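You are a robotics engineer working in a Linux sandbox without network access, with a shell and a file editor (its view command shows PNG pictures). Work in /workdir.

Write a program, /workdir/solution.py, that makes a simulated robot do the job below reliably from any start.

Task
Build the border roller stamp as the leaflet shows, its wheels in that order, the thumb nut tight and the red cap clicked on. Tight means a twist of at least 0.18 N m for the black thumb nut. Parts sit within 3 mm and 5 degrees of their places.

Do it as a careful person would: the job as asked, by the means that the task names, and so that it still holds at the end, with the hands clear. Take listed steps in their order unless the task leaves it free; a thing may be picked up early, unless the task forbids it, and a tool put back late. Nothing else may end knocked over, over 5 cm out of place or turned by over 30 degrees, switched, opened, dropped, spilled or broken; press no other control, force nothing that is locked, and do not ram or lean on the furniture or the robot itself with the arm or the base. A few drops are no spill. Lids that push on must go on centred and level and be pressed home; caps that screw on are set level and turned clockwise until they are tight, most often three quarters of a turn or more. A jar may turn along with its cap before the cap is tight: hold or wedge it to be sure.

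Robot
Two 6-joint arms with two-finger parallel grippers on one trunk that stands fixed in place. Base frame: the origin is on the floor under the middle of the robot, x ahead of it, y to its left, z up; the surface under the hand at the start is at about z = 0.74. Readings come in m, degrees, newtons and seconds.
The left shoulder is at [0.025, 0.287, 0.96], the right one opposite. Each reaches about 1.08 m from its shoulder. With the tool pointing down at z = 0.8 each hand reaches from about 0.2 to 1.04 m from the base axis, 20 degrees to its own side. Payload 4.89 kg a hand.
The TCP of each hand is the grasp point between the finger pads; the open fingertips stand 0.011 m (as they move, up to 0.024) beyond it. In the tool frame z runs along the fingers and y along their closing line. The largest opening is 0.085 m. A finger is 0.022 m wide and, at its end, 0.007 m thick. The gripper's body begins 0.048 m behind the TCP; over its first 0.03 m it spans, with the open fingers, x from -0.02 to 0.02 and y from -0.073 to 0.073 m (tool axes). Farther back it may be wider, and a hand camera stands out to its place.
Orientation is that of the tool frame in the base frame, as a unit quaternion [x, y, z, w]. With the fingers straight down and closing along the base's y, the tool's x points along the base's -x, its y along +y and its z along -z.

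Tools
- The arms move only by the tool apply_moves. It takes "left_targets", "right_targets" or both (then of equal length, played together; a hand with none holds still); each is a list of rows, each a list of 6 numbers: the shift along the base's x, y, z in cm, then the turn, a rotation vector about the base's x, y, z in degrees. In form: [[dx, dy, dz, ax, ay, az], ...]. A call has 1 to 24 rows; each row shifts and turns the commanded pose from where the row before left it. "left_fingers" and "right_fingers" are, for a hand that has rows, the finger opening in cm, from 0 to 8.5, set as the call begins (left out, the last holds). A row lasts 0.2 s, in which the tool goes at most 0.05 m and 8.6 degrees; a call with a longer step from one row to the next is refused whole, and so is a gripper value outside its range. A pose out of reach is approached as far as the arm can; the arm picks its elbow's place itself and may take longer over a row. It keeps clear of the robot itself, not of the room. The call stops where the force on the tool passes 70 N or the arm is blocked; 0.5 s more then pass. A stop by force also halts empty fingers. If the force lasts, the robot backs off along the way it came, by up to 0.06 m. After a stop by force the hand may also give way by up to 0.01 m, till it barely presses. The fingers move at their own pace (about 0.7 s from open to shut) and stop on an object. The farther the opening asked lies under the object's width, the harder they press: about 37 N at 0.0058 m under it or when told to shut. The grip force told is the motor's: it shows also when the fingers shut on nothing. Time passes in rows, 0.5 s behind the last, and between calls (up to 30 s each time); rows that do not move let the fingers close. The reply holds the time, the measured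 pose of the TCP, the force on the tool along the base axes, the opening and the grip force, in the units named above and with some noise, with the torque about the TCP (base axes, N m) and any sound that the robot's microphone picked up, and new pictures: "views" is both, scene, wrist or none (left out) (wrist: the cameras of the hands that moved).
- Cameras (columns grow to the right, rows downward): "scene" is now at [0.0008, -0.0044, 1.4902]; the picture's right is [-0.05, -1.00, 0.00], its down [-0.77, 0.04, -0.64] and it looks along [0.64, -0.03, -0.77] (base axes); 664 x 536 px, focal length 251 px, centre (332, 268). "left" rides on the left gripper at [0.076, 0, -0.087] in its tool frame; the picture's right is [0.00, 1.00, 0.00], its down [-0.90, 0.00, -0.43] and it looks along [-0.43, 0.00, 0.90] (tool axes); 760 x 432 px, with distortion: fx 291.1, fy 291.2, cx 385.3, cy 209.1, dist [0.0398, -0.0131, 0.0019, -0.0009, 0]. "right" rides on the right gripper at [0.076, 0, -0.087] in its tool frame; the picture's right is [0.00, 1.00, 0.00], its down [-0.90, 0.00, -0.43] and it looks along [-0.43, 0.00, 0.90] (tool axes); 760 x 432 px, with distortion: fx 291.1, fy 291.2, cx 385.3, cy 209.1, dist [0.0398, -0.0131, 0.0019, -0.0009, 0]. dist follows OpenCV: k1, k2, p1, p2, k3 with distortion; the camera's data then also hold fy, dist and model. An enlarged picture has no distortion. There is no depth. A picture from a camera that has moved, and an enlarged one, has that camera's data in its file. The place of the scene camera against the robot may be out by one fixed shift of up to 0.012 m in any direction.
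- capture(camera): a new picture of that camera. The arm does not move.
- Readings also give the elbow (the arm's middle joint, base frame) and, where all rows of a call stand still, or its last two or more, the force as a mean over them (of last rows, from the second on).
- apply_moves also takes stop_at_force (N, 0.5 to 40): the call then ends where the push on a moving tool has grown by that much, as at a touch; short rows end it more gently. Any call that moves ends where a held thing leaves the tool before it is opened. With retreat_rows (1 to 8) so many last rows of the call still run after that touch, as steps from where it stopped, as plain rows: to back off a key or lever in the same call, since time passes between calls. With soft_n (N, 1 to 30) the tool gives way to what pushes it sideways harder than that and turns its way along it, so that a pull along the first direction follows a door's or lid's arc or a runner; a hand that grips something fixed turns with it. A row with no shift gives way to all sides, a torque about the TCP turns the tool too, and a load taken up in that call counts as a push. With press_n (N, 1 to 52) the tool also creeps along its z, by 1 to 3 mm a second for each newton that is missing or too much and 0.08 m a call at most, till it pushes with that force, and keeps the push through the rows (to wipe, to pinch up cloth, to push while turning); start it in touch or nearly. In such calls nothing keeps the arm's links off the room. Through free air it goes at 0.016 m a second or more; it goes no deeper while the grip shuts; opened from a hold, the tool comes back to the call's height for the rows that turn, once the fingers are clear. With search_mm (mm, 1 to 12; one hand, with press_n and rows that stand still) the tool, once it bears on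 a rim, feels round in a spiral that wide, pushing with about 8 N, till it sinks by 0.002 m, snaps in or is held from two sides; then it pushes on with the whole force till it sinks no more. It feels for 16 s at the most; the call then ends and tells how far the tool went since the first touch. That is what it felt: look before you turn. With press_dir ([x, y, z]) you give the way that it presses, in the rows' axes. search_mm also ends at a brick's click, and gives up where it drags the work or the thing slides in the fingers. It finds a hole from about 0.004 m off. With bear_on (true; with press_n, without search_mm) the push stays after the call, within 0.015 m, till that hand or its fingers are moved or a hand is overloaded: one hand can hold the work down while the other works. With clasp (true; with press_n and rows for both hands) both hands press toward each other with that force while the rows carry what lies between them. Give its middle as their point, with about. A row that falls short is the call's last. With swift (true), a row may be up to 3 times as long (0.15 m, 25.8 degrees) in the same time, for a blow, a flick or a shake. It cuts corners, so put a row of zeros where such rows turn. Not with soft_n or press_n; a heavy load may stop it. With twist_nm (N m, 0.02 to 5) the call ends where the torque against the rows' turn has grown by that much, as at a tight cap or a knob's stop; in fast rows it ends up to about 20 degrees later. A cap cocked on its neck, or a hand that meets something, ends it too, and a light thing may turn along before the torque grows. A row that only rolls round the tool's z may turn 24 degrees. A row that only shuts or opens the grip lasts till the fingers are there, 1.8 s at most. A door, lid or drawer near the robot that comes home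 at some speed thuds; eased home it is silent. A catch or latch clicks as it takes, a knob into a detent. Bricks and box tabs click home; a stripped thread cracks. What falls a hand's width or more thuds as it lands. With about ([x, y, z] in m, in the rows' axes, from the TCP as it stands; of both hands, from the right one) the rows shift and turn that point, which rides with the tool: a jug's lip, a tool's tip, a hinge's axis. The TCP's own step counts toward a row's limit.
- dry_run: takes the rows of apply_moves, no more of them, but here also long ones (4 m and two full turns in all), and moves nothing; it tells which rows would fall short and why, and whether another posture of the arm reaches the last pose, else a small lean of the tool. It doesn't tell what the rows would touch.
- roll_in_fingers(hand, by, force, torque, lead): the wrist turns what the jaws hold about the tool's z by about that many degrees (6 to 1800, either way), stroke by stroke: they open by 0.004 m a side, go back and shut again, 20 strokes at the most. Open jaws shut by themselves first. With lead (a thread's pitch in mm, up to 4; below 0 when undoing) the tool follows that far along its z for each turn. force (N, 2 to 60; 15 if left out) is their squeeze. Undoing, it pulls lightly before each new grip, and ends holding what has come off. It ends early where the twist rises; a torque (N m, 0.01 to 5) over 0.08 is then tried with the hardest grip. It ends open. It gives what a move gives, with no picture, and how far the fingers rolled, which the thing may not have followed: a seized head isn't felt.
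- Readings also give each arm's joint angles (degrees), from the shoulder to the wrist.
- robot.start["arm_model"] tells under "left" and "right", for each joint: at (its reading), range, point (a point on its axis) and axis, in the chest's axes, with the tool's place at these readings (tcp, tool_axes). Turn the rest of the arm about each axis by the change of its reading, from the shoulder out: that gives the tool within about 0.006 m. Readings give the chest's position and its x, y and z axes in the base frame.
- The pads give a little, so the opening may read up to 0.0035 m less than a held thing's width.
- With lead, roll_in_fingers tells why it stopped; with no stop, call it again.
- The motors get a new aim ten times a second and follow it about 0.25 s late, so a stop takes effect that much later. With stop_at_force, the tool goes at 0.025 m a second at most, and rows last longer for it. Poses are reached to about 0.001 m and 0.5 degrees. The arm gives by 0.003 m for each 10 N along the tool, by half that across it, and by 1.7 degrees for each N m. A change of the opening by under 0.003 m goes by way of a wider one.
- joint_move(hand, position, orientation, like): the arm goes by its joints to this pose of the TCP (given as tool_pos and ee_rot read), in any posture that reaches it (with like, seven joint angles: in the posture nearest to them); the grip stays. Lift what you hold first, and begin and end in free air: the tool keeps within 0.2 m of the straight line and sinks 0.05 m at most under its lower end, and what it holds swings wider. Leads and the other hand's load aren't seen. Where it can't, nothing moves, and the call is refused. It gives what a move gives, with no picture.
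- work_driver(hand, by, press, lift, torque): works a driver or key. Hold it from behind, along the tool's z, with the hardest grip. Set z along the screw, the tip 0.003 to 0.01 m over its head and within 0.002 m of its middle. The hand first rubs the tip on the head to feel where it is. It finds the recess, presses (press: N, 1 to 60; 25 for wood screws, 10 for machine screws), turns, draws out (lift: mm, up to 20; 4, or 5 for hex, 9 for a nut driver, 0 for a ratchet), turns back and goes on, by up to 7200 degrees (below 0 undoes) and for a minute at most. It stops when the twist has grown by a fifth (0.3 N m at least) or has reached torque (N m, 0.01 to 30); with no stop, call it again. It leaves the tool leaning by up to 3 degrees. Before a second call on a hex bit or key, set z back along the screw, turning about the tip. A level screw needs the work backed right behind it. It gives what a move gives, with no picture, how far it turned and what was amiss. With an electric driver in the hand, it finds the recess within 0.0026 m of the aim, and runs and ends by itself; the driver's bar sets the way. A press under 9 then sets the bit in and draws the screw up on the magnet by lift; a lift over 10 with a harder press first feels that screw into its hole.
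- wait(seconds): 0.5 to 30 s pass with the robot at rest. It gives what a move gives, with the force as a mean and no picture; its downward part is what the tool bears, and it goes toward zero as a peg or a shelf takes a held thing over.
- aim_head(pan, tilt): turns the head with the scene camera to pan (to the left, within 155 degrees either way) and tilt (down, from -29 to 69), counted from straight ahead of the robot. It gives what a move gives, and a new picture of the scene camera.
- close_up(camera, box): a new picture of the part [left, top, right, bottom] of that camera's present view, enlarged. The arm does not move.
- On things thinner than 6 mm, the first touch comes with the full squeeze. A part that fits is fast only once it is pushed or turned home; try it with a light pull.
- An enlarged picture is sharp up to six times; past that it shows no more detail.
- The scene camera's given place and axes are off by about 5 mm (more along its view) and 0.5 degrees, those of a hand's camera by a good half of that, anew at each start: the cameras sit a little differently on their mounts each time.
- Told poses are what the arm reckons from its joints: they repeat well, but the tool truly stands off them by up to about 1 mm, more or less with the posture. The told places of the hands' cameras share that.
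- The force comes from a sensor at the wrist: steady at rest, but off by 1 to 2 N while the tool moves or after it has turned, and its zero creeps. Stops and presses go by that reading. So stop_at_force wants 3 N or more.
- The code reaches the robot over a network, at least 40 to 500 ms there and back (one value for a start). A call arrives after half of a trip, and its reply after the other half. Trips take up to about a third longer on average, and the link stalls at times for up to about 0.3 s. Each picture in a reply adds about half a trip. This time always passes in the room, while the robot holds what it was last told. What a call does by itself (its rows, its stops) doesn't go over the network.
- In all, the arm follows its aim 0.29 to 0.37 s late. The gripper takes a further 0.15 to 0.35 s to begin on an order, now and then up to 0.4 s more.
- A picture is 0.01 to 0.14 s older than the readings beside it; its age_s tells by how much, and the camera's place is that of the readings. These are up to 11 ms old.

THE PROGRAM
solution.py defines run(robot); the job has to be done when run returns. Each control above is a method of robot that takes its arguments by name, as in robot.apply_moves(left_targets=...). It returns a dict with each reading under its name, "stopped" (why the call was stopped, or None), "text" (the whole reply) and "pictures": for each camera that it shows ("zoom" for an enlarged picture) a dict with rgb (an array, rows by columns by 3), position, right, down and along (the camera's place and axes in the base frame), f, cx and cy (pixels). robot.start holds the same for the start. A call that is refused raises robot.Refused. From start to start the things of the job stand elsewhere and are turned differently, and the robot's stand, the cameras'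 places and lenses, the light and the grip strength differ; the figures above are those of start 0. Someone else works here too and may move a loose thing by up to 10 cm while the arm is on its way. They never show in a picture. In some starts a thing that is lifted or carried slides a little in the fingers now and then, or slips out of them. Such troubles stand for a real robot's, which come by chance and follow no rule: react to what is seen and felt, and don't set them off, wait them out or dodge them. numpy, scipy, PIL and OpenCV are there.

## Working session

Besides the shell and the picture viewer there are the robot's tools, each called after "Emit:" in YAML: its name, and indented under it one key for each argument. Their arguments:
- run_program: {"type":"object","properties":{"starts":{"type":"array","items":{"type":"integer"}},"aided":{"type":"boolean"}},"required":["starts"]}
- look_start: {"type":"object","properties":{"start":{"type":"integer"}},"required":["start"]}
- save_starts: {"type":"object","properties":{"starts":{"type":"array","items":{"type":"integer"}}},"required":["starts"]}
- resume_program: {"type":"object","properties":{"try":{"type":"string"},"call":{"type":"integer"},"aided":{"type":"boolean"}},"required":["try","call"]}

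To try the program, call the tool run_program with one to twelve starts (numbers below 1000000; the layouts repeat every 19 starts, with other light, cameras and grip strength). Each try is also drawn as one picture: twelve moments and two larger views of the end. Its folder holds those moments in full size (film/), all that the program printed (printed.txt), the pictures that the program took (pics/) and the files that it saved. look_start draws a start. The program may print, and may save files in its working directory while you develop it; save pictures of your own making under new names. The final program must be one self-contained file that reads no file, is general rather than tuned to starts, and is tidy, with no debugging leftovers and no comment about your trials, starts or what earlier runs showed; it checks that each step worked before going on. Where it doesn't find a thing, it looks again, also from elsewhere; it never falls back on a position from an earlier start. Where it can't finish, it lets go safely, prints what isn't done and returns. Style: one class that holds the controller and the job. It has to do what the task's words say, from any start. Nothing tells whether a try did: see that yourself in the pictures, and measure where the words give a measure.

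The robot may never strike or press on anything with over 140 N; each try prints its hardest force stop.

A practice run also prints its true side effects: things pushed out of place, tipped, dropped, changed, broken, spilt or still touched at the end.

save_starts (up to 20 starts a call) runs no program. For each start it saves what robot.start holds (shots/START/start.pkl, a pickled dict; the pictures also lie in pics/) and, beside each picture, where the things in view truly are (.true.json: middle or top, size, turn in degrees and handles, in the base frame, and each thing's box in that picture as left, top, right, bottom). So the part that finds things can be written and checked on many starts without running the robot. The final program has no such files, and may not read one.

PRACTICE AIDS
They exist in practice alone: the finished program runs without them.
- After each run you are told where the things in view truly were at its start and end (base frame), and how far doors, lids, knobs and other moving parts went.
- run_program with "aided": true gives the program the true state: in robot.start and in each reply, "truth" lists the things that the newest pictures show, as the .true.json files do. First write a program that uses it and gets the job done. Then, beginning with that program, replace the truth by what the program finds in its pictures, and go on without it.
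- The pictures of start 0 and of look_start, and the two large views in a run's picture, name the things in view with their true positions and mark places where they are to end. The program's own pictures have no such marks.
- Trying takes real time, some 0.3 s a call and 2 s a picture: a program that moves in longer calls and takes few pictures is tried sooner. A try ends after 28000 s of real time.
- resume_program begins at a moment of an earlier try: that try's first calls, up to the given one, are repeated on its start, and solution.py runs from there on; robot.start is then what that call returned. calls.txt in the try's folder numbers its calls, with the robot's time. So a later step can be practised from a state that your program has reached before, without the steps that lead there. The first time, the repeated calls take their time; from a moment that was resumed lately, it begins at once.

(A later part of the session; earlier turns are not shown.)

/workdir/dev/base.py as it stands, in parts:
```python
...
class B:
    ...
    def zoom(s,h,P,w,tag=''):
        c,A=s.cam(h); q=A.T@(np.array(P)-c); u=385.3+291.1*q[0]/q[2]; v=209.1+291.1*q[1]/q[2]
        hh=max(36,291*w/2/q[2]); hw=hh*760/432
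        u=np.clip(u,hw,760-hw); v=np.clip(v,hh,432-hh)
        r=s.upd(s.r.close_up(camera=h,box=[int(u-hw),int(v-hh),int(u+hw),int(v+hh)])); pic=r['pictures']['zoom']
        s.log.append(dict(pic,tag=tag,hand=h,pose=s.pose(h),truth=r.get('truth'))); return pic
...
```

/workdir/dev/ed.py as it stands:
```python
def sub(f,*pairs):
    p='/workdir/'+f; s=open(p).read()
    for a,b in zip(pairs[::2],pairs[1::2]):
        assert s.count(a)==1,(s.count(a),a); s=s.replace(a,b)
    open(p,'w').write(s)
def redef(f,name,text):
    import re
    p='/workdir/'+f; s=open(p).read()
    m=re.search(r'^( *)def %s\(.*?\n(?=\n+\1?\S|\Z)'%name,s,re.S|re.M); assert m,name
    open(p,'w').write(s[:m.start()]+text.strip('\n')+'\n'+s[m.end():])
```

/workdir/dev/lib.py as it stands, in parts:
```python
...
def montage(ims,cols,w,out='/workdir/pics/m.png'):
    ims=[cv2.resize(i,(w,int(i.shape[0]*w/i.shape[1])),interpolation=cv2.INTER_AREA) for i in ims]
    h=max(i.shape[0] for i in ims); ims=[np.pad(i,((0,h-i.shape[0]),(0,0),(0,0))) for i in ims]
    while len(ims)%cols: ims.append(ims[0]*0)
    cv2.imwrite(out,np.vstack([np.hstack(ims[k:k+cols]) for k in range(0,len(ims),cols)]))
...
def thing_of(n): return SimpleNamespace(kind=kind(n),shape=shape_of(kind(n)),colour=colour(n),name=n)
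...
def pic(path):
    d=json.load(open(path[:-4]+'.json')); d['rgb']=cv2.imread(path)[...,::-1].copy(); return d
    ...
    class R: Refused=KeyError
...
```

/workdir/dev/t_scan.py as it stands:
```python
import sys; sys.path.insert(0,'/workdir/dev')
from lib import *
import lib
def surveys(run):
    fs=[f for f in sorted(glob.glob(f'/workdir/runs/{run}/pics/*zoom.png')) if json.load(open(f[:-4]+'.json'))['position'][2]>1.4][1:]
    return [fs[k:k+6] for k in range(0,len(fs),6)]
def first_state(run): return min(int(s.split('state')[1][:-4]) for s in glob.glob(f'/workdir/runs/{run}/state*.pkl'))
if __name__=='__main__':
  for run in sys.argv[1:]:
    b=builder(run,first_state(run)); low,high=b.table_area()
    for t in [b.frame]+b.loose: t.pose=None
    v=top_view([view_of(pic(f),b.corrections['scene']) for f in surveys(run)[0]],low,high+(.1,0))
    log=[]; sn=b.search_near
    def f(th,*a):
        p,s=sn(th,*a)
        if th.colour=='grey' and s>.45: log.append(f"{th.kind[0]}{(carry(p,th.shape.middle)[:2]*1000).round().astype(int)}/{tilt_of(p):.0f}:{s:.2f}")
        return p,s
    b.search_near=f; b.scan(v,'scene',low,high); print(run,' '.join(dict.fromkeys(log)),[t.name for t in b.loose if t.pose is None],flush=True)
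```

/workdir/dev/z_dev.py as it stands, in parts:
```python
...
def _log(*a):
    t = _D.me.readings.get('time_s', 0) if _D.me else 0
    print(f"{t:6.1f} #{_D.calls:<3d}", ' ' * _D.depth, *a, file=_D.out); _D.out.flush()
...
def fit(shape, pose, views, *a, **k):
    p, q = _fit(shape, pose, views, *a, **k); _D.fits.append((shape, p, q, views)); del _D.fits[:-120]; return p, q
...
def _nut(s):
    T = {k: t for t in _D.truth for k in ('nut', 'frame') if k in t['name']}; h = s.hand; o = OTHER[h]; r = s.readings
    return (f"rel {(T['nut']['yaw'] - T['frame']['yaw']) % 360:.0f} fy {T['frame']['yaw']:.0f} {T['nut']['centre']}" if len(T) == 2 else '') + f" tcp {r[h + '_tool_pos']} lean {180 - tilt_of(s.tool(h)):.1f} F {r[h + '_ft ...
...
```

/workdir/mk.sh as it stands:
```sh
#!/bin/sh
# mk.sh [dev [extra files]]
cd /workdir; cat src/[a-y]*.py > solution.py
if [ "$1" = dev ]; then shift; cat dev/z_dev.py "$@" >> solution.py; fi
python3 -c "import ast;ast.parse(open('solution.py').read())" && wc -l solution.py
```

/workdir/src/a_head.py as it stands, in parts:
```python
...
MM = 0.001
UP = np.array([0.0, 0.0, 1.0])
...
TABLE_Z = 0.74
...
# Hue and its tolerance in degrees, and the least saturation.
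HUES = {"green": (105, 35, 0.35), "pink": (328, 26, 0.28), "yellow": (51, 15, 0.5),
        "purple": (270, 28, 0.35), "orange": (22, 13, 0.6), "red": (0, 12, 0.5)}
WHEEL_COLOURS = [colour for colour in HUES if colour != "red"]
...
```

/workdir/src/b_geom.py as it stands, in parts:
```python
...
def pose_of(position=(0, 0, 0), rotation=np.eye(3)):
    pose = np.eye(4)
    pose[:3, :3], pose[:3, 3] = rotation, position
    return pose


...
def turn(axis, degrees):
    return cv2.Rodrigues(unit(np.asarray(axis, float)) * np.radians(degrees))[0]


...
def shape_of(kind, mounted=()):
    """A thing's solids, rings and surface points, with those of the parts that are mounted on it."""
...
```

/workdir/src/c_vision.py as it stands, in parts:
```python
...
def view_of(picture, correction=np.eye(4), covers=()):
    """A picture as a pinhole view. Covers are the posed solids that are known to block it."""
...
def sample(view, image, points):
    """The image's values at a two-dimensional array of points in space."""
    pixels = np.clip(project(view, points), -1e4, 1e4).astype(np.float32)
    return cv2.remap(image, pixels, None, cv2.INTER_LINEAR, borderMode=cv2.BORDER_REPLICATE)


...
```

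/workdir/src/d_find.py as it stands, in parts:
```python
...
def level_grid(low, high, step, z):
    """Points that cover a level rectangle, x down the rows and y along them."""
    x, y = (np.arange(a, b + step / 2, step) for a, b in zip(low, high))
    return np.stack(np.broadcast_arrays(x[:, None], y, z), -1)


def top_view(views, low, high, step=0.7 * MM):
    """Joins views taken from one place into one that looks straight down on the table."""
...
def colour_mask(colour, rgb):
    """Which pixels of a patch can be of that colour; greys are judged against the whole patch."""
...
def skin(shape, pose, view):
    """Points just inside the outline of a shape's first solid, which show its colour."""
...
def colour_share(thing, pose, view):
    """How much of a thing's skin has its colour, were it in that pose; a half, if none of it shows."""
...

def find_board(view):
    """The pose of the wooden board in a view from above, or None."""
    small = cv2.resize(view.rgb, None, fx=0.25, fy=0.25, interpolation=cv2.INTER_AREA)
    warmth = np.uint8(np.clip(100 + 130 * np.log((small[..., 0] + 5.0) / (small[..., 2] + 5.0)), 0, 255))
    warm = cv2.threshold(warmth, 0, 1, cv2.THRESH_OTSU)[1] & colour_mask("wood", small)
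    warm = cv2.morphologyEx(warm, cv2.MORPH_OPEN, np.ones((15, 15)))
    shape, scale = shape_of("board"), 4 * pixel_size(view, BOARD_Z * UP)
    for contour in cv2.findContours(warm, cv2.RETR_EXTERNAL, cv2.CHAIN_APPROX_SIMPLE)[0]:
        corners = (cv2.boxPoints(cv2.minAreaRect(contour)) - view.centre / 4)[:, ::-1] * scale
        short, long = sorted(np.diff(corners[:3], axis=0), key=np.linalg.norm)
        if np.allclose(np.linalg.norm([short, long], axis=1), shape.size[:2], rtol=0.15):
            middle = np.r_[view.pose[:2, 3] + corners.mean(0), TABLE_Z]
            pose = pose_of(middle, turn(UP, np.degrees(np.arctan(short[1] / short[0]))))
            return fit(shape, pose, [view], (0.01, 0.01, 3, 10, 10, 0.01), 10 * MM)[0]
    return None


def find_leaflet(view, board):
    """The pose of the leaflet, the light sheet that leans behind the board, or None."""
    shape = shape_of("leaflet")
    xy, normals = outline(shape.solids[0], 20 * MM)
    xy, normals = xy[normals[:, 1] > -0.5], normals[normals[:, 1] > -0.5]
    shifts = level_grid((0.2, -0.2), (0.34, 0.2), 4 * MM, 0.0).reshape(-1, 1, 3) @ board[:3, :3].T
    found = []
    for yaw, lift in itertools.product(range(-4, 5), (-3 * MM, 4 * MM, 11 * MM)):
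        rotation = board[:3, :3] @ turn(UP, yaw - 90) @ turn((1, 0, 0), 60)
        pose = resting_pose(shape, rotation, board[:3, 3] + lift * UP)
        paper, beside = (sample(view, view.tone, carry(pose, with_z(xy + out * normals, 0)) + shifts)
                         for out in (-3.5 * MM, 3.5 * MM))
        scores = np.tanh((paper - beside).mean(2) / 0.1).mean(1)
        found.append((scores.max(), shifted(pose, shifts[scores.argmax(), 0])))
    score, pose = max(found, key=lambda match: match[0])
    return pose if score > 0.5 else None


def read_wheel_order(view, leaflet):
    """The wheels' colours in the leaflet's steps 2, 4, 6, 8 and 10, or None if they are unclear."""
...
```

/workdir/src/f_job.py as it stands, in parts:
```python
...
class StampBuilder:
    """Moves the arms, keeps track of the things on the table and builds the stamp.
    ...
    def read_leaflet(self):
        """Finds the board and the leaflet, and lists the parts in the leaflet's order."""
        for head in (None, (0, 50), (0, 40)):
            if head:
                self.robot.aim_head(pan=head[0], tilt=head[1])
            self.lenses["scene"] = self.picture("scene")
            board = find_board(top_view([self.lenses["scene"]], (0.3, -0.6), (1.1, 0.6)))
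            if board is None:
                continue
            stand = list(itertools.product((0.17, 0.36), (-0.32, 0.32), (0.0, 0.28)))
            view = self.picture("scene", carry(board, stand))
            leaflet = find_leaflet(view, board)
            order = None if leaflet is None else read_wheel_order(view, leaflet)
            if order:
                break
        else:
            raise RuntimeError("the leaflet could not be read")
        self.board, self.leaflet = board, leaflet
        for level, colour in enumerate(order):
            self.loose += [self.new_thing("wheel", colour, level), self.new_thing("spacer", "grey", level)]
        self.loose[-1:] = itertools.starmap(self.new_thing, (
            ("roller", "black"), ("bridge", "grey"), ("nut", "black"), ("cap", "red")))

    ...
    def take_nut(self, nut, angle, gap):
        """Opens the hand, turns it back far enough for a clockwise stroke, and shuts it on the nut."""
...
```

View /workdir/pics/m.png

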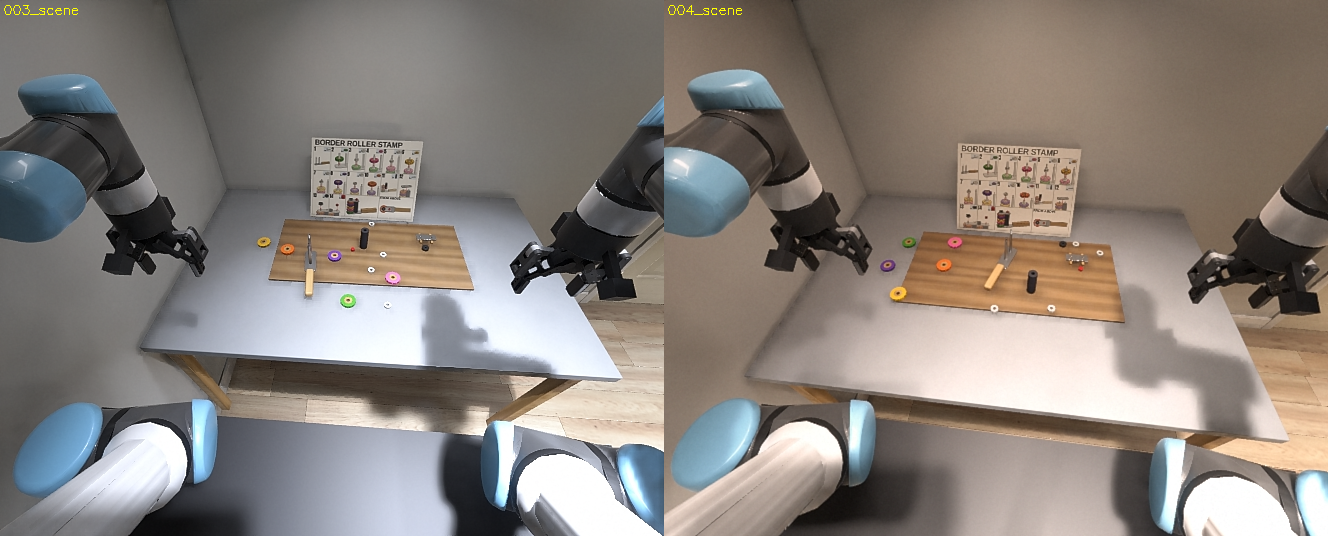

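```bash
cd /workdir && cat > /tmp/q.py <<'E'
import sys,re; sys.path.insert(0,'/workdir/dev')
from t_scan import *
def P(f,g):
    d=pic(f); d['rgb']=np.uint8(np.clip(d['rgb']*np.array(g),0,255)); return d
ims=[]
for run,g in (('012_start2',(1,1,1)),('012_start2',(1.35,)*3),('014_start21',(1,1,1))):
    view=top_view([view_of(P(sorted(glob.glob(f'/workdir/runs/{run}/pics/*scene.png'))[-1],g))],(0.3,-.6),(1.1,.6))
    small = cv2.resize(view.rgb, None, fx=0.25, fy=0.25, interpolation=cv2.INTER_AREA)
    warmth = np.uint8(np.clip(100 + 130 * np.log((small[..., 0] + 5.0) / (small[..., 2] + 5.0)), 0, 255))
    warm = cv2.threshold(warmth, 0, 1, cv2.THRESH_OTSU)[1] & colour_mask("wood", small)
    w2 = cv2.morphologyEx(warm, cv2.MORPH_OPEN, np.ones((15, 15)))
    ims+=[small[...,::-1].copy(),np.dstack([warm*255]*3),np.dstack([w2*255]*3)]
montage(ims,3,420)
E
python3 /tmp/q.py
```

```text
(no output)
```

View /workdir/pics/m.png

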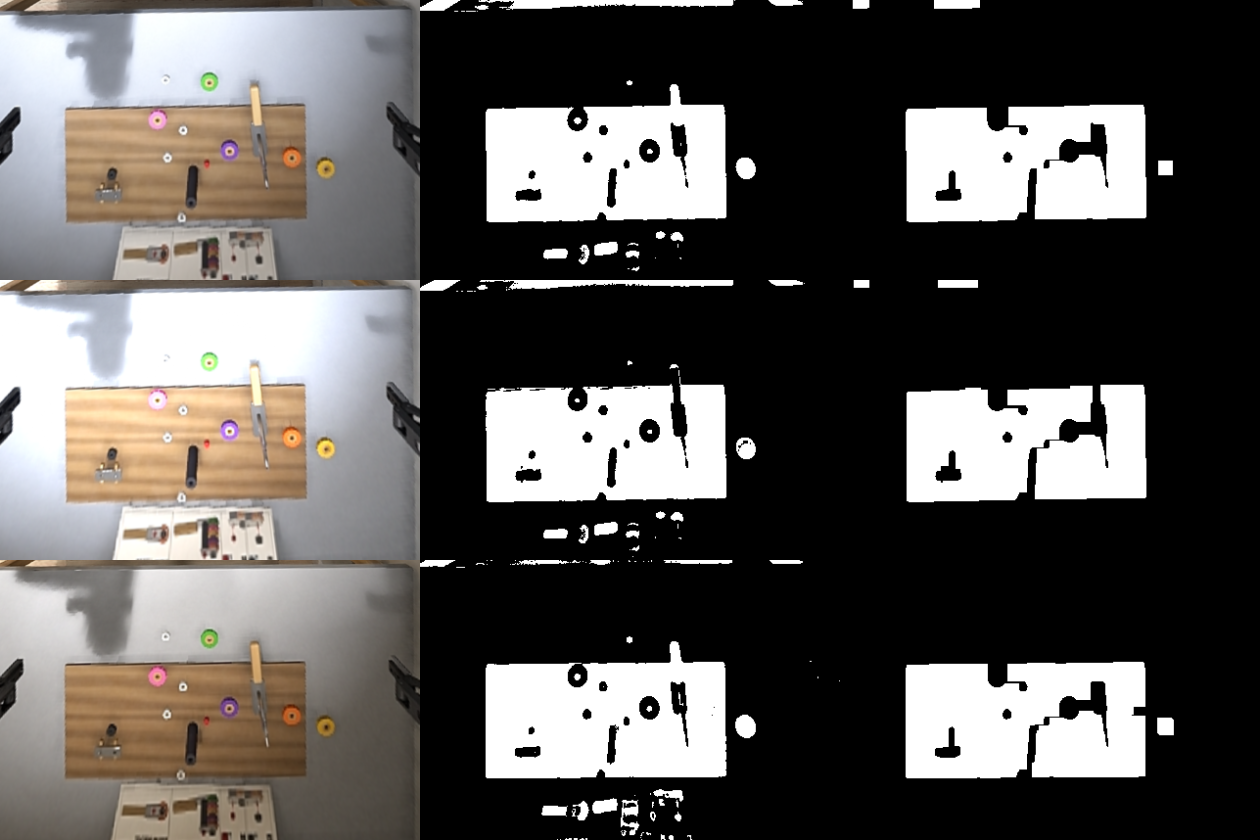

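```bash
cd /workdir && cp src/d_find.py /tmp/d_old.py && cat > /tmp/e.py <<'E'
import sys; sys.path.insert(0,'/workdir/dev')
from ed import *
redef('src/d_find.py','find_board','''
def find_board(view):
    """The pose in which the board's outline holds the most of the colour of wood, or None."""
    shape, step, found = shape_of("board"), 3 * MM, []
    window = np.int32(shape.size[1::-1] / step).tolist()
    for yaw in range(-10, 11):
        grid = level_grid((0.3, -0.6), (1.1, 0.6), step, TABLE_Z) @ turn(UP, yaw).T
        rgb = sample(view, view.rgb, grid)
        warmth = np.uint8(np.clip(100 + 130 * np.log((rgb[..., 0] + 5.0) / (rgb[..., 2] + 5.0)), 0, 255))
        wood = cv2.threshold(warmth, 0, 1, cv2.THRESH_OTSU)[1] & colour_mask("wood", rgb)
        shares = cv2.blur(np.float32(wood), window, borderType=cv2.BORDER_CONSTANT)
        found.append((shares.max(), pose_of(grid.reshape(-1, 3)[shares.argmax()], turn(UP, yaw))))
    share, pose = max(found, key=lambda match: match[0])
    return fit(shape, pose, [view], (0.01, 0.01, 3, 10, 10, 0.01), 10 * MM)[0] if share > 0.55 else None
''')
sub('src/f_job.py','find_board(top_view([self.lenses["scene"]], (0.3, -0.6), (1.1, 0.6)))','find_board(self.lenses["scene"])')
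E
python3 /tmp/e.py; cat > /tmp/q.py <<'E'
import sys,re; sys.path.insert(0,'/workdir/dev')
from t_scan import *
import lib
O=dict(vars(lib)); exec(open('/tmp/d_old.py').read().replace("return pose if score > 0.5 else None","return pose, score"),O)
yaw=lambda p:np.degrees(np.arctan2(p[1,0],p[0,0]))
def P(f,g):
    d=pic(f); d['rgb']=np.uint8(np.clip(d['rgb']*np.array(g),0,255)); return d
for run in ['015_start%d'%s for s in range(9,19)]+['012_start%d'%s for s in (2,4,24,6,7,38)]+['014_start%d'%s for s in (1,8,21,23,25,26)]+['011_start3']:
    f=sorted(glob.glob(f'/workdir/runs/{run}/pics/*scene.png'))[-1]; wide=view_of(pic(f)); zf=sorted(glob.glob(f'/workdir/runs/{run}/pics/*zoom.png'))[0]; z=view_of(pic(zf))
    b0=O['find_board'](top_view([wide],(0.3,-.6),(1.1,.6))); b1=find_board(wide); l,s=O['find_leaflet'](z,b1); o=read_wheel_order(z,l)
    e=[find_board(view_of(P(f,g))) for g in ((1.12,1,.88),(.88,1,1.12),(.95,1.07,.95),(1.05,.93,1.05),(.6,.6,.6),(1.35,1.35,1.35))]
    tv=top_view([view_of(pic(f)) for f in surveys(run)[0]],(0.3,-.6),(1.1,.6)); bb,q=fit(shape_of('board'),b1,[tv],(.6,.6,3,15,15,12),20*MM)
    print(run,((b1-b0)[:2,3]*1000).round(),'%.1f %.1f'%(yaw(b0),yaw(b1)),'%.2f'%s,o==tuple(WHEEL_COLOURS),[None if p is None else round(np.linalg.norm((p-b1)[:2,3])*1000) for p in e],'%.2f'%q)
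E
python3 /tmp/q.py
```

```text
015_start9 [-1.  1.] -0.4 -0.6 1.00 True [0, 0, 0, 0, 0, 0] 0.84
015_start10 [-3. -3.] 0.1 0.1 1.00 True [0, 0, 0, 0, 0, 0] 0.83
015_start11 [-3. -1.] -0.9 -1.0 1.00 True [0, None, None, 0, 0, 0] 0.81
015_start12 [5. 2.] -1.3 -0.4 0.83 True [0, 0, 0, 0, 0, 0] 0.77
015_start13 [-3.  3.] -0.4 -0.5 1.00 True [0, 0, 0, 0, 0, 0] 0.85
015_start14 [-2. -1.] -0.6 -0.8 1.00 True [0, 0, 0, 0, 0, 0] 0.82
015_start15 [-3. -3.] 0.8 0.6 1.00 True [0, 0, 0, 0, 0, 0] 0.78
015_start16 [-4. -2.] -0.8 -1.1 1.00 True [0, 0, 0, 0, 0, 0] 0.84
015_start17 [-3. -1.] 0.1 -0.1 1.00 True [0, 0, 0, 0, 0, 0] 0.81
015_start18 [-3. -0.] 0.3 0.4 1.00 True [0, 0, 0, 0, 0, 0] 0.82
012_start2 [-2. -0.] 1.0 0.8 1.00 True [0, 0, 0, None, 0, 0] 0.86
012_start4 [-4. -1.] -0.2 -0.4 0.99 True [0, 0, 0, 0, 0, 0] 0.88
012_start24 [-4. -3.] -0.1 -0.3 1.00 True [0, 0, 0, 0, 0, 0] 0.85
012_start6 [-3.  1.] -0.1 -0.2 1.00 True [0, 0, 0, 0, 0, 0] 0.79
012_start7 [-2.  0.] 0.0 -0.2 0.99 True [0, 0, 0, 0, 0, 0] 0.82
012_start38 [-4. -1.] 0.9 0.6 0.99 True [0, 0, 0, 0, 0, 0] 0.81
014_start1 [-1. -0.] 0.3 0.2 1.00 True [0, 0, 0, 0, 0, 0] 0.82
014_start8 [-7. -1.] -0.1 -0.3 1.00 True [0, 0, 0, 0, 0, 0] 0.85
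014_start21 [-2.  0.] 0.4 0.4 1.00 True [0, 0, 0, 0, 0, 0] 0.86
014_start23 [-1.  0.] -0.1 0.3 1.00 True [0, 1, 0, 0, 0, 0] 0.86
014_start25 [-5. -2.] -0.5 -0.2 1.00 True [0, 0, 0, 0, 0, 0] 0.67
014_start26 [-6. -3.] -0.0 0.3 1.00 True [0, 0, 0, 0, 0, 0] 0.82
011_start3 [-2. -0.] -0.1 -0.3 1.00 True [0, 0, 0, 0, 0, 0] 0.85
```

```bash
cd /workdir && sed -i 's/wood = cv2.threshold(warmth, 0, 1, cv2.THRESH_OTSU)\[1\] & colour_mask("wood", rgb)/wood = cv2.threshold(warmth, 0, 1, cv2.THRESH_OTSU)[1]/; s/holds the most of the colour of wood, or None/holds the most of its warm colour, or None/' src/d_find.py && python3 /tmp/q.py | awk '{$2="";$3="";print}' | cut -c1-100; cat > /tmp/q2.py <<'E'
import sys,re; sys.path.insert(0,'/workdir/dev')
from t_scan import *
S={}
for run in ['015_start%d'%s for s in range(9,19)]+['012_start%d'%s for s in (2,4,24,6,7,38)]+['014_start%d'%s for s in (1,8,21,23,25,26)]:
    L=open(f'/workdir/runs/{run}/dev.txt').read(); num=lambda s:np.array(s.split(),float)/1000
    v=top_view([view_of(pic(f)) for f in surveys(run)[0]],(0.3,-.6),(1.1,.6))
    for m in re.finditer(r'#10 +(\w+ wheel|red cap|frame) at \[([^\]]*)\] tilt ([\d.]+)(?: yaw (\S+))?',L):
        if float(m[3])>10: continue
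        th=thing_of(m[1]); R=turn(UP,float(m[4] or 0)); p=pose_of(num(m[2])-R@th.shape.middle,R)
        hsv=cv2.cvtColor(np.float32(sample(v,v.rgb,skin(th.shape,p,v)[None])),cv2.COLOR_RGB2HSV)[0]; mid=HUES.get(th.colour,(33,))[0]
        S.setdefault(m[1],[]).append((np.median((hsv[:,0]-mid+180)%360-180),np.median(hsv[:,1]),colour_share(th,p,v)))
for k,a in S.items(): a=np.array(a); print(k,HUES.get(k.split()[0],(33,17,.2)),'min',a.min(0),'max',a.max(0),'mean',a.mean(0),'sd',a.std(0))
E
python3 /tmp/q2.py
```

```text
015_start9   -0.4 -0.6 1.00 True [0, 0, 0, 0, 0, 0] 0.84
015_start10   0.1 0.1 1.00 True [0, 0, 0, 0, 0, 0] 0.83
015_start11   -0.9 -1.0 1.00 True [0, 0, 0, 0, 0, 0] 0.81
015_start12   -1.3 -0.4 0.83 True [0, 0, 0, 0, 0, 0] 0.77
015_start13   -0.4 -0.5 1.00 True [0, 0, 0, 0, 0, 0] 0.85
015_start14   -0.6 -0.8 1.00 True [0, 0, 0, 0, 0, 0] 0.82
015_start15   0.8 0.6 1.00 True [0, 0, 0, 0, 0, 0] 0.78
015_start16   -0.8 -1.1 1.00 True [0, 0, 0, 0, 0, 0] 0.84
015_start17   0.1 -0.1 1.00 True [0, 0, 0, 0, 0, 0] 0.81
015_start18   0.3 0.4 1.00 True [0, 0, 0, 0, 0, 0] 0.82
012_start2   1.0 0.8 1.00 True [0, 0, 0, 0, 0, 0] 0.86
012_start4   -0.2 -0.4 0.99 True [0, 0, 0, 0, 0, 0] 0.88
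012_start24   -0.1 -0.3 1.00 True [0, 0, 0, 0, 0, 0] 0.85
012_start6   -0.1 -0.2 1.00 True [0, 0, 0, 0, 0, 0] 0.79
012_start7   0.0 -0.2 0.99 True [0, 0, 0, 0, 0, 0] 0.82
012_start38   0.9 0.6 0.99 True [0, 0, 0, 0, 0, 0] 0.81
014_start1   0.3 0.2 1.00 True [0, 0, 0, 0, 0, 0] 0.82
014_start8   -0.1 -0.3 1.00 True [0, 0, 0, 0, 0, 0] 0.85
014_start21   0.4 0.3 1.00 True [0, 0, 0, 0, 0, 0] 0.86
014_start23   -0.1 0.3 1.00 True [0, 0, 0, 0, 0, 0] 0.86
014_start25   -0.5 -0.2 1.00 True [0, 0, 0, 0, 0, 0] 0.67
014_start26   -0.0 0.3 1.00 True [0, 0, 0, 0, 0, 0] 0.82
011_start3   -0.1 -0.3 1.00 True [0, 0, 0, 0, 0, 0] 0.85
frame (33, 17, 0.2) min [-2.72  0.41  0.91] max [5.18 0.54 1.  ] mean [0.62 0.49 0.99] sd [1.82 0.04 0.02]
green wheel (105, 35, 0.35) min [-8.24  0.62  0.89] max [3.39 0.74 1.  ] mean [-3.03  0.7   0.98] sd [2.97 0.03 0.04]
yellow wheel (51, 15, 0.5) min [-9.95  0.67  0.88] max [-1.17  0.91  1.  ] mean [-6.69  0.84  0.99] sd [2.28 0.06 0.04]
purple wheel (270, 28, 0.35) min [-8.    0.54  0.81] max [11.77  0.61  1.  ] mean [2.77 0.57 0.97] sd [5.07 0.02 0.05]
orange wheel (22, 13, 0.6) min [-0.93  0.67  0.89] max [5.98 0.89 1.  ] mean [0.8  0.84 0.99] sd [1.52 0.06 0.03]
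red cap (0, 12, 0.5) min [-2.9   0.72  0.94] max [0.71 0.83 1.  ] mean [-0.52  0.79  0.99] sd [1.09 0.04 0.02]
pink wheel (328, 26, 0.28) min [-6.46  0.44  0.91] max [14.4   0.64  1.  ] mean [8.67 0.57 0.99] sd [5.85 0.07 0.03]
```

```bash
cd /workdir && sed -i 's/"pink": (328, 26/"pink": (331, 26/' src/a_head.py && cat > dev/x_inc.py <<'E'

_res = StampBuilder.resists
def _r(s, nut, angle):
    if angle == 72:
        h = s.hand; s.take_nut(nut, 100, 0.0); o = []
        for k in range(20):
            r = s.robot.apply_moves(**{h + '_targets': [[0, 0, -0.001, 0, 0, -4]] + [[0] * 6] * 3}); s.readings.update(r)
            o.append(f"{_nut(s).split()[1]}:{r[h + '_ft_torque'][2]}")
        _log('X inc g', r[h + '_grip_force'], *o)
    return _res(s, nut, angle)
StampBuilder.resists = _r
E
./mk.sh dev dev/x_inc.py; cd dev; (nohup timeout 2400 python3 t_mock.py 131 170 > /tmp/s0.txt 2>&1 &)
```

```text
1821 solution.py
```

Emit:
run_program:
  starts: [17,26,10,12,16,15,40,43]
  aided: true

```text
start 17: the program ran to its end; ended at 1478 s after 718 calls; force stops 0; side effects: none; picture: runs/016_start17/film.png
truly, at the start (base frame, m): roller stamp frame middle [0.624, 0.041, 0.802], turned -139.0 degrees; green stamp wheel middle [0.664, 0.304, 0.754], turned 164.0 degrees; white spacer ring middle [0.496, -0.28, 0.75], turned -100.0 degrees; pink stamp wheel middle [0.795, 0.239, 0.754], turned -77.0 degrees; white spacer ring middle [0.613, -0.277, 0.753], turned 7.0 degrees; yellow stamp wheel middle [0.649, 0.385, 0.745], turned 53.0 degrees; white spacer ring middle [0.49, -0.212, 0.751], turned -87.0 degrees; purple stamp wheel middle [0.376, 0.015, 0.745], turned -56.0 degrees; white spacer ring middle [0.61, -0.149, 0.753],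 turned 89.0 degrees; orange stamp wheel middle [0.444, -0.08, 0.745], turned -50.0 degrees; black ink roller middle [0.806, 0.316, 0.79], turned 157.0 degrees; steel bridge plate middle [0.73, -0.23, 0.759], turned -90.0 degrees; black thumb nut middle [0.674, 0.166, 0.756], turned -1.0 degrees; red axle cap middle [0.534, -0.065, 0.754], turned -47.0 degrees; roller stamp leaflet middle [0.94, -0.047, 0.873], turned -91.0 degrees; roller project board middle [0.66, -0.015, 0.748], turned -90.0 degrees
truly, at the end (base frame, m): roller stamp frame middle [0.61, 0.033, 0.802], turned -145.0 degrees; green stamp wheel middle [0.676, 0.081, 0.759], turned -160.0 degrees; pink stamp wheel middle [0.676, 0.081, 0.777], turned -70.0 degrees; yellow stamp wheel middle [0.676, 0.081, 0.794], turned 87.0 degrees; purple stamp wheel middle [0.676, 0.081, 0.812], turned -141.0 degrees; orange stamp wheel middle [0.676, 0.08, 0.83], turned -62.0 degrees; black ink roller middle [0.643, 0.058, 0.795], turned -171.0 degrees; steel bridge plate middle [0.659, 0.069, 0.84], turned -145.0 degrees; black thumb nut middle [0.676, 0.081, 0.849], turned 43.0 degrees; red axle cap middle [0.656, 0.062, 0.848], turned -41.0 degrees
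Trying again: the spacer must be gripped anew.
Trying again: the spacer must be gripped anew.
Trying again: the frame has moved.
Trying again: the red cap is not on its axle.
Trying again: the red cap is nowhere to be seen.
Trying again: the red cap is nowhere to be seen.
Trying again: the red cap is nowhere to be seen.
Trying again: the red cap is nowhere to be seen.
Trying again: the red cap is nowhere to be seen.
Trying again: the red cap is nowhere to be seen.
Trying again: the red cap is nowhere to be seen.
Stopped, as the red cap is nowhere to be seen. Not fitted: red cap.

start 26: the program ran to its end; ended at 825 s after 400 calls; force stops 0; side effects: none; picture: runs/016_start26/film.png
truly, at the start (base frame, m): roller stamp frame middle [0.584, -0.101, 0.802], turned -61.0 degrees; green stamp wheel middle [0.488, 0.126, 0.751], turned -4.0 degrees; white spacer ring middle [0.496, -0.387, 0.75], turned 69.0 degrees; pink stamp wheel middle [0.552, 0.291, 0.751], turned 61.0 degrees; white spacer ring middle [0.72, -0.149, 0.753], turned 31.0 degrees; yellow stamp wheel middle [0.665, 0.049, 0.754], turned 166.0 degrees; white spacer ring middle [0.432, -0.17, 0.744], turned -7.0 degrees; purple stamp wheel middle [0.79, 0.184, 0.754], turned 167.0 degrees; white spacer ring middle [0.637, -0.383, 0.753], turned -177.0 degrees; orange stamp wheel middle [0.749, -0.031, 0.754], turned 84.0 degrees; black ink roller middle [0.669, 0.208, 0.79], turned -137.0 degrees; steel bridge plate middle [0.73, -0.28, 0.759], turned -90.0 degrees; black thumb nut middle [0.567, 0.049, 0.756], turned -66.0 degrees; red axle cap middle [0.741, 0.077, 0.754], turned -51.0 degrees; roller project board middle [0.66, -0.065, 0.748], turned -90.0 degrees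; roller stamp leaflet middle [0.935, -0.065, 0.873], turned -90.0 degrees
truly, at the end (base frame, m): roller stamp frame middle [0.584, -0.096, 0.802], turned -61.0 degrees; green stamp wheel middle [0.544, -0.025, 0.759], turned -68.0 degrees; pink stamp wheel middle [0.544, -0.025, 0.777], turned 77.0 degrees; yellow stamp wheel middle [0.544, -0.025, 0.794], turned 165.0 degrees; purple stamp wheel middle [0.545, -0.025, 0.812], turned 106.0 degrees; orange stamp wheel middle [0.545, -0.025, 0.83], turned 83.0 degrees; black ink roller middle [0.564, -0.059, 0.795], turned 162.0 degrees; steel bridge plate middle [0.554, -0.042, 0.84], turned -60.0 degrees; black thumb nut middle [0.544, -0.025, 0.849], turned -109.0 degrees; red axle cap middle [0.564, -0.06, 0.848], turned 39.0 degrees
The stamp is built and the thumb nut is tight. The cap clicked on.

start 10: the program ran to its end; ended at 919 s after 425 calls; force stops 0; side effects: none; picture: runs/016_start10/film.png
truly, at the start (base frame, m): roller stamp frame middle [0.624, 0.11, 0.802], turned 87.0 degrees; green stamp wheel middle [0.709, -0.046, 0.754], turned 163.0 degrees; white spacer ring middle [0.561, 0.071, 0.753], turned -19.0 degrees; pink stamp wheel middle [0.562, -0.138, 0.754], turned -133.0 degrees; white spacer ring middle [0.636, -0.183, 0.753], turned -29.0 degrees; yellow stamp wheel middle [0.48, 0.171, 0.745], turned 164.0 degrees; white spacer ring middle [0.539, -0.201, 0.744], turned 14.0 degrees; purple stamp wheel middle [0.655, 0.339, 0.751], turned -42.0 degrees; white spacer ring middle [0.847, 0.023, 0.753], turned 48.0 degrees; orange stamp wheel middle [0.764, 0.044, 0.754], turned 177.0 degrees; black ink roller middle [0.82, 0.214, 0.79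], turned -151.0 degrees; steel bridge plate middle [0.78, -0.23, 0.759], turned -90.0 degrees; black thumb nut middle [0.679, 0.188, 0.756], turned 28.0 degrees; red axle cap middle [0.698, -0.285, 0.754], turned 97.0 degrees; roller project board middle [0.71, -0.015, 0.748], turned -90.0 degrees
truly, at the end (base frame, m): roller stamp frame middle [0.627, 0.099, 0.802], turned 85.0 degrees; green stamp wheel middle [0.62, 0.018, 0.759], turned -113.0 degrees; pink stamp wheel middle [0.62, 0.019, 0.777], turned -130.0 degrees; yellow stamp wheel middle [0.62, 0.018, 0.794], turned -109.0 degrees; purple stamp wheel middle [0.62, 0.018, 0.812], turned -49.0 degrees; orange stamp wheel middle [0.62, 0.018, 0.83], turned -97.0 degrees; black ink roller middle [0.623, 0.058, 0.795], turned -64.0 degrees; steel bridge plate middle [0.622, 0.038, 0.84], turned -95.0 degrees; black thumb nut middle [0.62, 0.018, 0.849], turned 70.0 degrees; red axle cap middle [0.623, 0.058, 0.848], turned 94.0 degrees
Trying again: the spacer slipped out of the fingers.
The stamp is built and the thumb nut is tight. The cap clicked on.

start 12: the program ran to its end; ended at 791 s after 397 calls; force stops 0; side effects: none; picture: runs/016_start12/film.png
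truly, at the start (base frame, m): roller stamp frame middle [0.56, -0.043, 0.802], turned -107.0 degrees; green stamp wheel middle [0.748, 0.262, 0.754], turned -151.0 degrees; white spacer ring middle [0.648, -0.257, 0.753], turned 46.0 degrees; pink stamp wheel middle [0.641, 0.269, 0.754], turned 39.0 degrees; white spacer ring middle [0.822, -0.234, 0.753], turned -73.0 degrees; yellow stamp wheel middle [0.669, -0.117, 0.754], turned -75.0 degrees; white spacer ring middle [0.572, -0.285, 0.753], turned 13.0 degrees; purple stamp wheel middle [0.56, 0.172, 0.754], turned -177.0 degrees; white spacer ring middle [0.638, -0.191, 0.753], turned -90.0 degrees; orange stamp wheel middle [0.774, -0.059, 0.754], turned 83.0 degrees; black ink roller middle [0.913, 0.22, 0.781], turned 171.0 degrees; steel bridge plate middle [0.78, -0.28, 0.759], turned -90.0 degrees; black thumb nut middle [0.813, 0.175, 0.756], turned -93.0 degrees; red axle cap middle [0.832, 0.103, 0.754], turned -87.0 degrees; roller project board middle [0.71, -0.065, 0.748], turned -90.0 degrees
truly, at the end (base frame, m): roller stamp frame middle [0.56, -0.041, 0.802], turned -105.0 degrees; green stamp wheel middle [0.581, 0.037, 0.759], turned -76.0 degrees; pink stamp wheel middle [0.581, 0.038, 0.777], turned 112.0 degrees; yellow stamp wheel middle [0.581, 0.037, 0.794], turned -79.0 degrees; purple stamp wheel middle [0.581, 0.038, 0.812], turned -99.0 degrees; orange stamp wheel middle [0.581, 0.037, 0.83], turned 82.0 degrees; black ink roller middle [0.57, -0.001, 0.795], turned -115.0 degrees; steel bridge plate middle [0.576, 0.018, 0.84], turned -105.0 degrees; black thumb nut middle [0.581, 0.037, 0.849], turned -60.0 degrees; red axle cap middle [0.571, -0.001, 0.848], turned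 -86.0 degrees
Trying again: the bridge slipped out of the fingers.
The stamp is built and the thumb nut is tight. The cap clicked on.

start 16: the program ran to its end; ended at 898 s after 421 calls; force stops 0; side effects: none; picture: runs/016_start16/film.png
truly, at the start (base frame, m): roller stamp frame middle [0.615, -0.135, 0.802], turned -97.0 degrees; green stamp wheel middle [0.62, 0.35, 0.745], turned 105.0 degrees; white spacer ring middle [0.611, 0.125, 0.753], turned -97.0 degrees; pink stamp wheel middle [0.527, 0.042, 0.754], turned 106.0 degrees; white spacer ring middle [0.7, -0.07, 0.753], turned 84.0 degrees; yellow stamp wheel middle [0.497, 0.143, 0.753], turned 155.0 degrees; white spacer ring middle [0.514, -0.042, 0.753], turned 108.0 degrees; purple stamp wheel middle [0.72, 0.045, 0.754], turned 86.0 degrees; white spacer ring middle [0.509, -0.122, 0.753], turned 22.0 degrees; orange stamp wheel middle [0.748, 0.179, 0.754], turned -56.0 degrees; black ink roller middle [0.793, -0.064, 0.79], turned 69.0 degrees; steel bridge plate middle [0.73, -0.23, 0.759], turned -90.0 degrees; black thumb nut middle [0.658, 0.113, 0.756], turned -26.0 degrees; red axle cap middle [0.585, 0.043, 0.754], turned -17.0 degrees; roller project board middle [0.66, -0.015, 0.748], turned -90.0 degrees; roller stamp leaflet middle [0.939, -0.015, 0.873], turned -90.0 degrees
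truly, at the end (base frame, m): roller stamp frame middle [0.617, -0.134, 0.802], turned -98.0 degrees; green stamp wheel middle [0.628, -0.054, 0.759], turned 149.0 degrees; pink stamp wheel middle [0.628, -0.054, 0.777], turned 113.0 degrees; yellow stamp wheel middle [0.628, -0.054, 0.794], turned -121.0 degrees; purple stamp wheel middle [0.628, -0.053, 0.812], turned 92.0 degrees; orange stamp wheel middle [0.628, -0.054, 0.83], turned -48.0 degrees; black ink roller middle [0.623, -0.093, 0.795], turned 61.0 degrees; steel bridge plate middle [0.625, -0.073, 0.84], turned -98.0 degrees; black thumb nut middle [0.628, -0.053, 0.849], turned -63.0 degrees; red axle cap middle [0.622, -0.093, 0.848], turned -100.0 degrees
Trying again: the green wheel slipped out of the fingers.
Trying again: the spacer has moved.
The stamp is built and the thumb nut is tight. The cap clicked on.

start 15: the program ran to its end; ended at 981 s after 452 calls; force stops 0; side effects: none; picture: runs/016_start15/film.png
truly, at the start (base frame, m): roller stamp frame middle [0.72, 0.008, 0.802], turned 119.0 degrees; green stamp wheel middle [0.805, 0.323, 0.754], turned 33.0 degrees; white spacer ring middle [0.746, -0.341, 0.753], turned -160.0 degrees; pink stamp wheel middle [0.977, 0.286, 0.745], turned 22.0 degrees; white spacer ring middle [0.594, -0.179, 0.75], turned 148.0 degrees; yellow stamp wheel middle [0.676, 0.211, 0.754], turned 167.0 degrees; white spacer ring middle [0.824, -0.293, 0.753], turned 103.0 degrees; purple stamp wheel middle [0.611, 0.033, 0.754], turned -89.0 degrees; white spacer ring middle [0.851, -0.062, 0.753], turned -77.0 degrees; orange stamp wheel middle [0.606, 0.3, 0.754], turned -54.0 degrees; black ink roller middle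 [0.486, 0.078, 0.781], turned -123.0 degrees; steel bridge plate middle [0.83, -0.23, 0.759], turned -90.0 degrees; black thumb nut middle [0.887, -0.257, 0.756], turned 177.0 degrees; red axle cap middle [0.835, 0.079, 0.754], turned -117.0 degrees; roller project board middle [0.76, -0.015, 0.748], turned -90.0 degrees
truly, at the end (base frame, m): roller stamp frame middle [0.723, 0.007, 0.802], turned 120.0 degrees; green stamp wheel middle [0.764, -0.064, 0.759], turned -28.0 degrees; pink stamp wheel middle [0.763, -0.064, 0.777], turned -7.0 degrees; yellow stamp wheel middle [0.764, -0.064, 0.794], turned 106.0 degrees; purple stamp wheel middle [0.763, -0.063, 0.812], turned -89.0 degrees; orange stamp wheel middle [0.764, -0.064, 0.83], turned -52.0 degrees; black ink roller middle [0.743, -0.029, 0.795], turned -124.0 degrees; steel bridge plate middle [0.753, -0.046, 0.84], turned -60.0 degrees; black thumb nut middle [0.763, -0.064, 0.849], turned 125.0 degrees; red axle cap middle [0.743, -0.029, 0.848], turned -56.0 degrees
Trying again: the red cap must be gripped anew.
The stamp is built and the thumb nut is tight. The cap clicked on.

start 40: the program ran to its end; ended at 937 s after 442 calls; force stops 0; side effects: none; picture: runs/016_start40/film.png
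truly, at the start (base frame, m): roller stamp frame middle [0.635, 0.137, 0.802], turned -175.0 degrees; green stamp wheel middle [0.53, 0.003, 0.745], turned -155.0 degrees; white spacer ring middle [0.522, -0.12, 0.744], turned -66.0 degrees; pink stamp wheel middle [0.626, -0.142, 0.754], turned -65.0 degrees; white spacer ring middle [0.733, -0.116, 0.753], turned 34.0 degrees; yellow stamp wheel middle [0.779, 0.331, 0.745], turned -20.0 degrees; white spacer ring middle [0.657, -0.071, 0.753], turned 6.0 degrees; purple stamp wheel middle [0.716, 0.058, 0.754], turned -101.0 degrees; white spacer ring middle [0.902, -0.078, 0.753], turned -156.0 degrees; orange stamp wheel middle [0.738, 0.232, 0.754], turned -180.0 degrees; black ink roller middle [0.775, -0.045, 0.79], turned -157.0 degrees; steel bridge plate middle [0.83, -0.28, 0.759], turned -90.0 degrees; black thumb nut middle [0.773, -0.27, 0.756], turned -142.0 degrees; red axle cap middle [0.753, -0.006, 0.754], turned -173.0 degrees; roller project board middle [0.76, -0.065, 0.748], turned -90.0 degrees
truly, at the end (base frame, m): roller stamp frame middle [0.639, 0.121, 0.802], turned -84.0 degrees; green stamp wheel middle [0.63, 0.202, 0.759], turned -149.0 degrees; pink stamp wheel middle [0.63, 0.202, 0.777], turned -151.0 degrees; yellow stamp wheel middle [0.63, 0.202, 0.794], turned -106.0 degrees; purple stamp wheel middle [0.63, 0.202, 0.812], turned -5.0 degrees; orange stamp wheel middle [0.63, 0.202, 0.83], turned -98.0 degrees; black ink roller middle [0.634, 0.162, 0.795], turned -151.0 degrees; steel bridge plate middle [0.632, 0.182, 0.84], turned -84.0 degrees; black thumb nut middle [0.63, 0.202, 0.849], turned -148.0 degrees; red axle cap middle [0.634, 0.162, 0.848], turned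 -164.0 degrees
Trying again: the spacer must be gripped anew.
Trying again: the fingers missed the spacer.
Trying again: the spacer is not where it was seen.
Trying again: the fingers missed the handle.
The stamp is built and the thumb nut is tight. The cap clicked on.

start 43: the program ran to its end; ended at 1108 s after 489 calls; force stops 0; side effects: none; picture: runs/016_start43/film.png
truly, at the start (base frame, m): roller stamp frame middle [0.678, -0.032, 0.802], turned 106.0 degrees; green stamp wheel middle [0.536, 0.029, 0.745], turned 41.0 degrees; white spacer ring middle [0.596, -0.098, 0.751], turned 109.0 degrees; pink stamp wheel middle [0.847, -0.03, 0.754], turned 6.0 degrees; white spacer ring middle [0.905, -0.184, 0.753], turned 8.0 degrees; yellow stamp wheel middle [0.902, 0.194, 0.754], turned -77.0 degrees; white spacer ring middle [0.619, -0.359, 0.753], turned 23.0 degrees; purple stamp wheel middle [0.708, 0.165, 0.754], turned 95.0 degrees; white spacer ring middle [0.699, -0.202, 0.753], turned -84.0 degrees; orange stamp wheel middle [0.503, 0.148, 0.745], turned -131.0 degrees; black ink roller middle [0.734, 0.229, 0.79], turned -19.0 degrees; steel bridge plate middle [0.83, -0.28, 0.759], turned -90.0 degrees; black thumb nut middle [0.816, -0.126, 0.756], turned -17.0 degrees; red axle cap middle [0.839, -0.079, 0.754], turned -95.0 degrees; roller project board middle [0.76, -0.065, 0.748], turned -90.0 degrees
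truly, at the end (base frame, m): roller stamp frame middle [0.678, -0.032, 0.802], turned 109.0 degrees; green stamp wheel middle [0.704, -0.11, 0.759], turned -51.0 degrees; pink stamp wheel middle [0.704, -0.11, 0.777], turned 8.0 degrees; yellow stamp wheel middle [0.704, -0.11, 0.795], turned -175.0 degrees; purple stamp wheel middle [0.704, -0.11, 0.812], turned 158.0 degrees; orange stamp wheel middle [0.704, -0.11, 0.83], turned -127.0 degrees; black ink roller middle [0.691, -0.072, 0.795], turned -15.0 degrees; steel bridge plate middle [0.698, -0.09, 0.84], turned -70.0 degrees; black thumb nut middle [0.704, -0.11, 0.849], turned -54.0 degrees; red axle cap middle [0.691, -0.072, 0.848], turned -91.0 degrees
Trying again: the green wheel slipped out of the fingers.
Trying again: the spacer has moved.
Trying again: the yellow wheel slipped out of the fingers.
Trying again: the purple wheel slipped out of the fingers.
The stamp is built and the thumb nut is tight. The cap clicked on.
```

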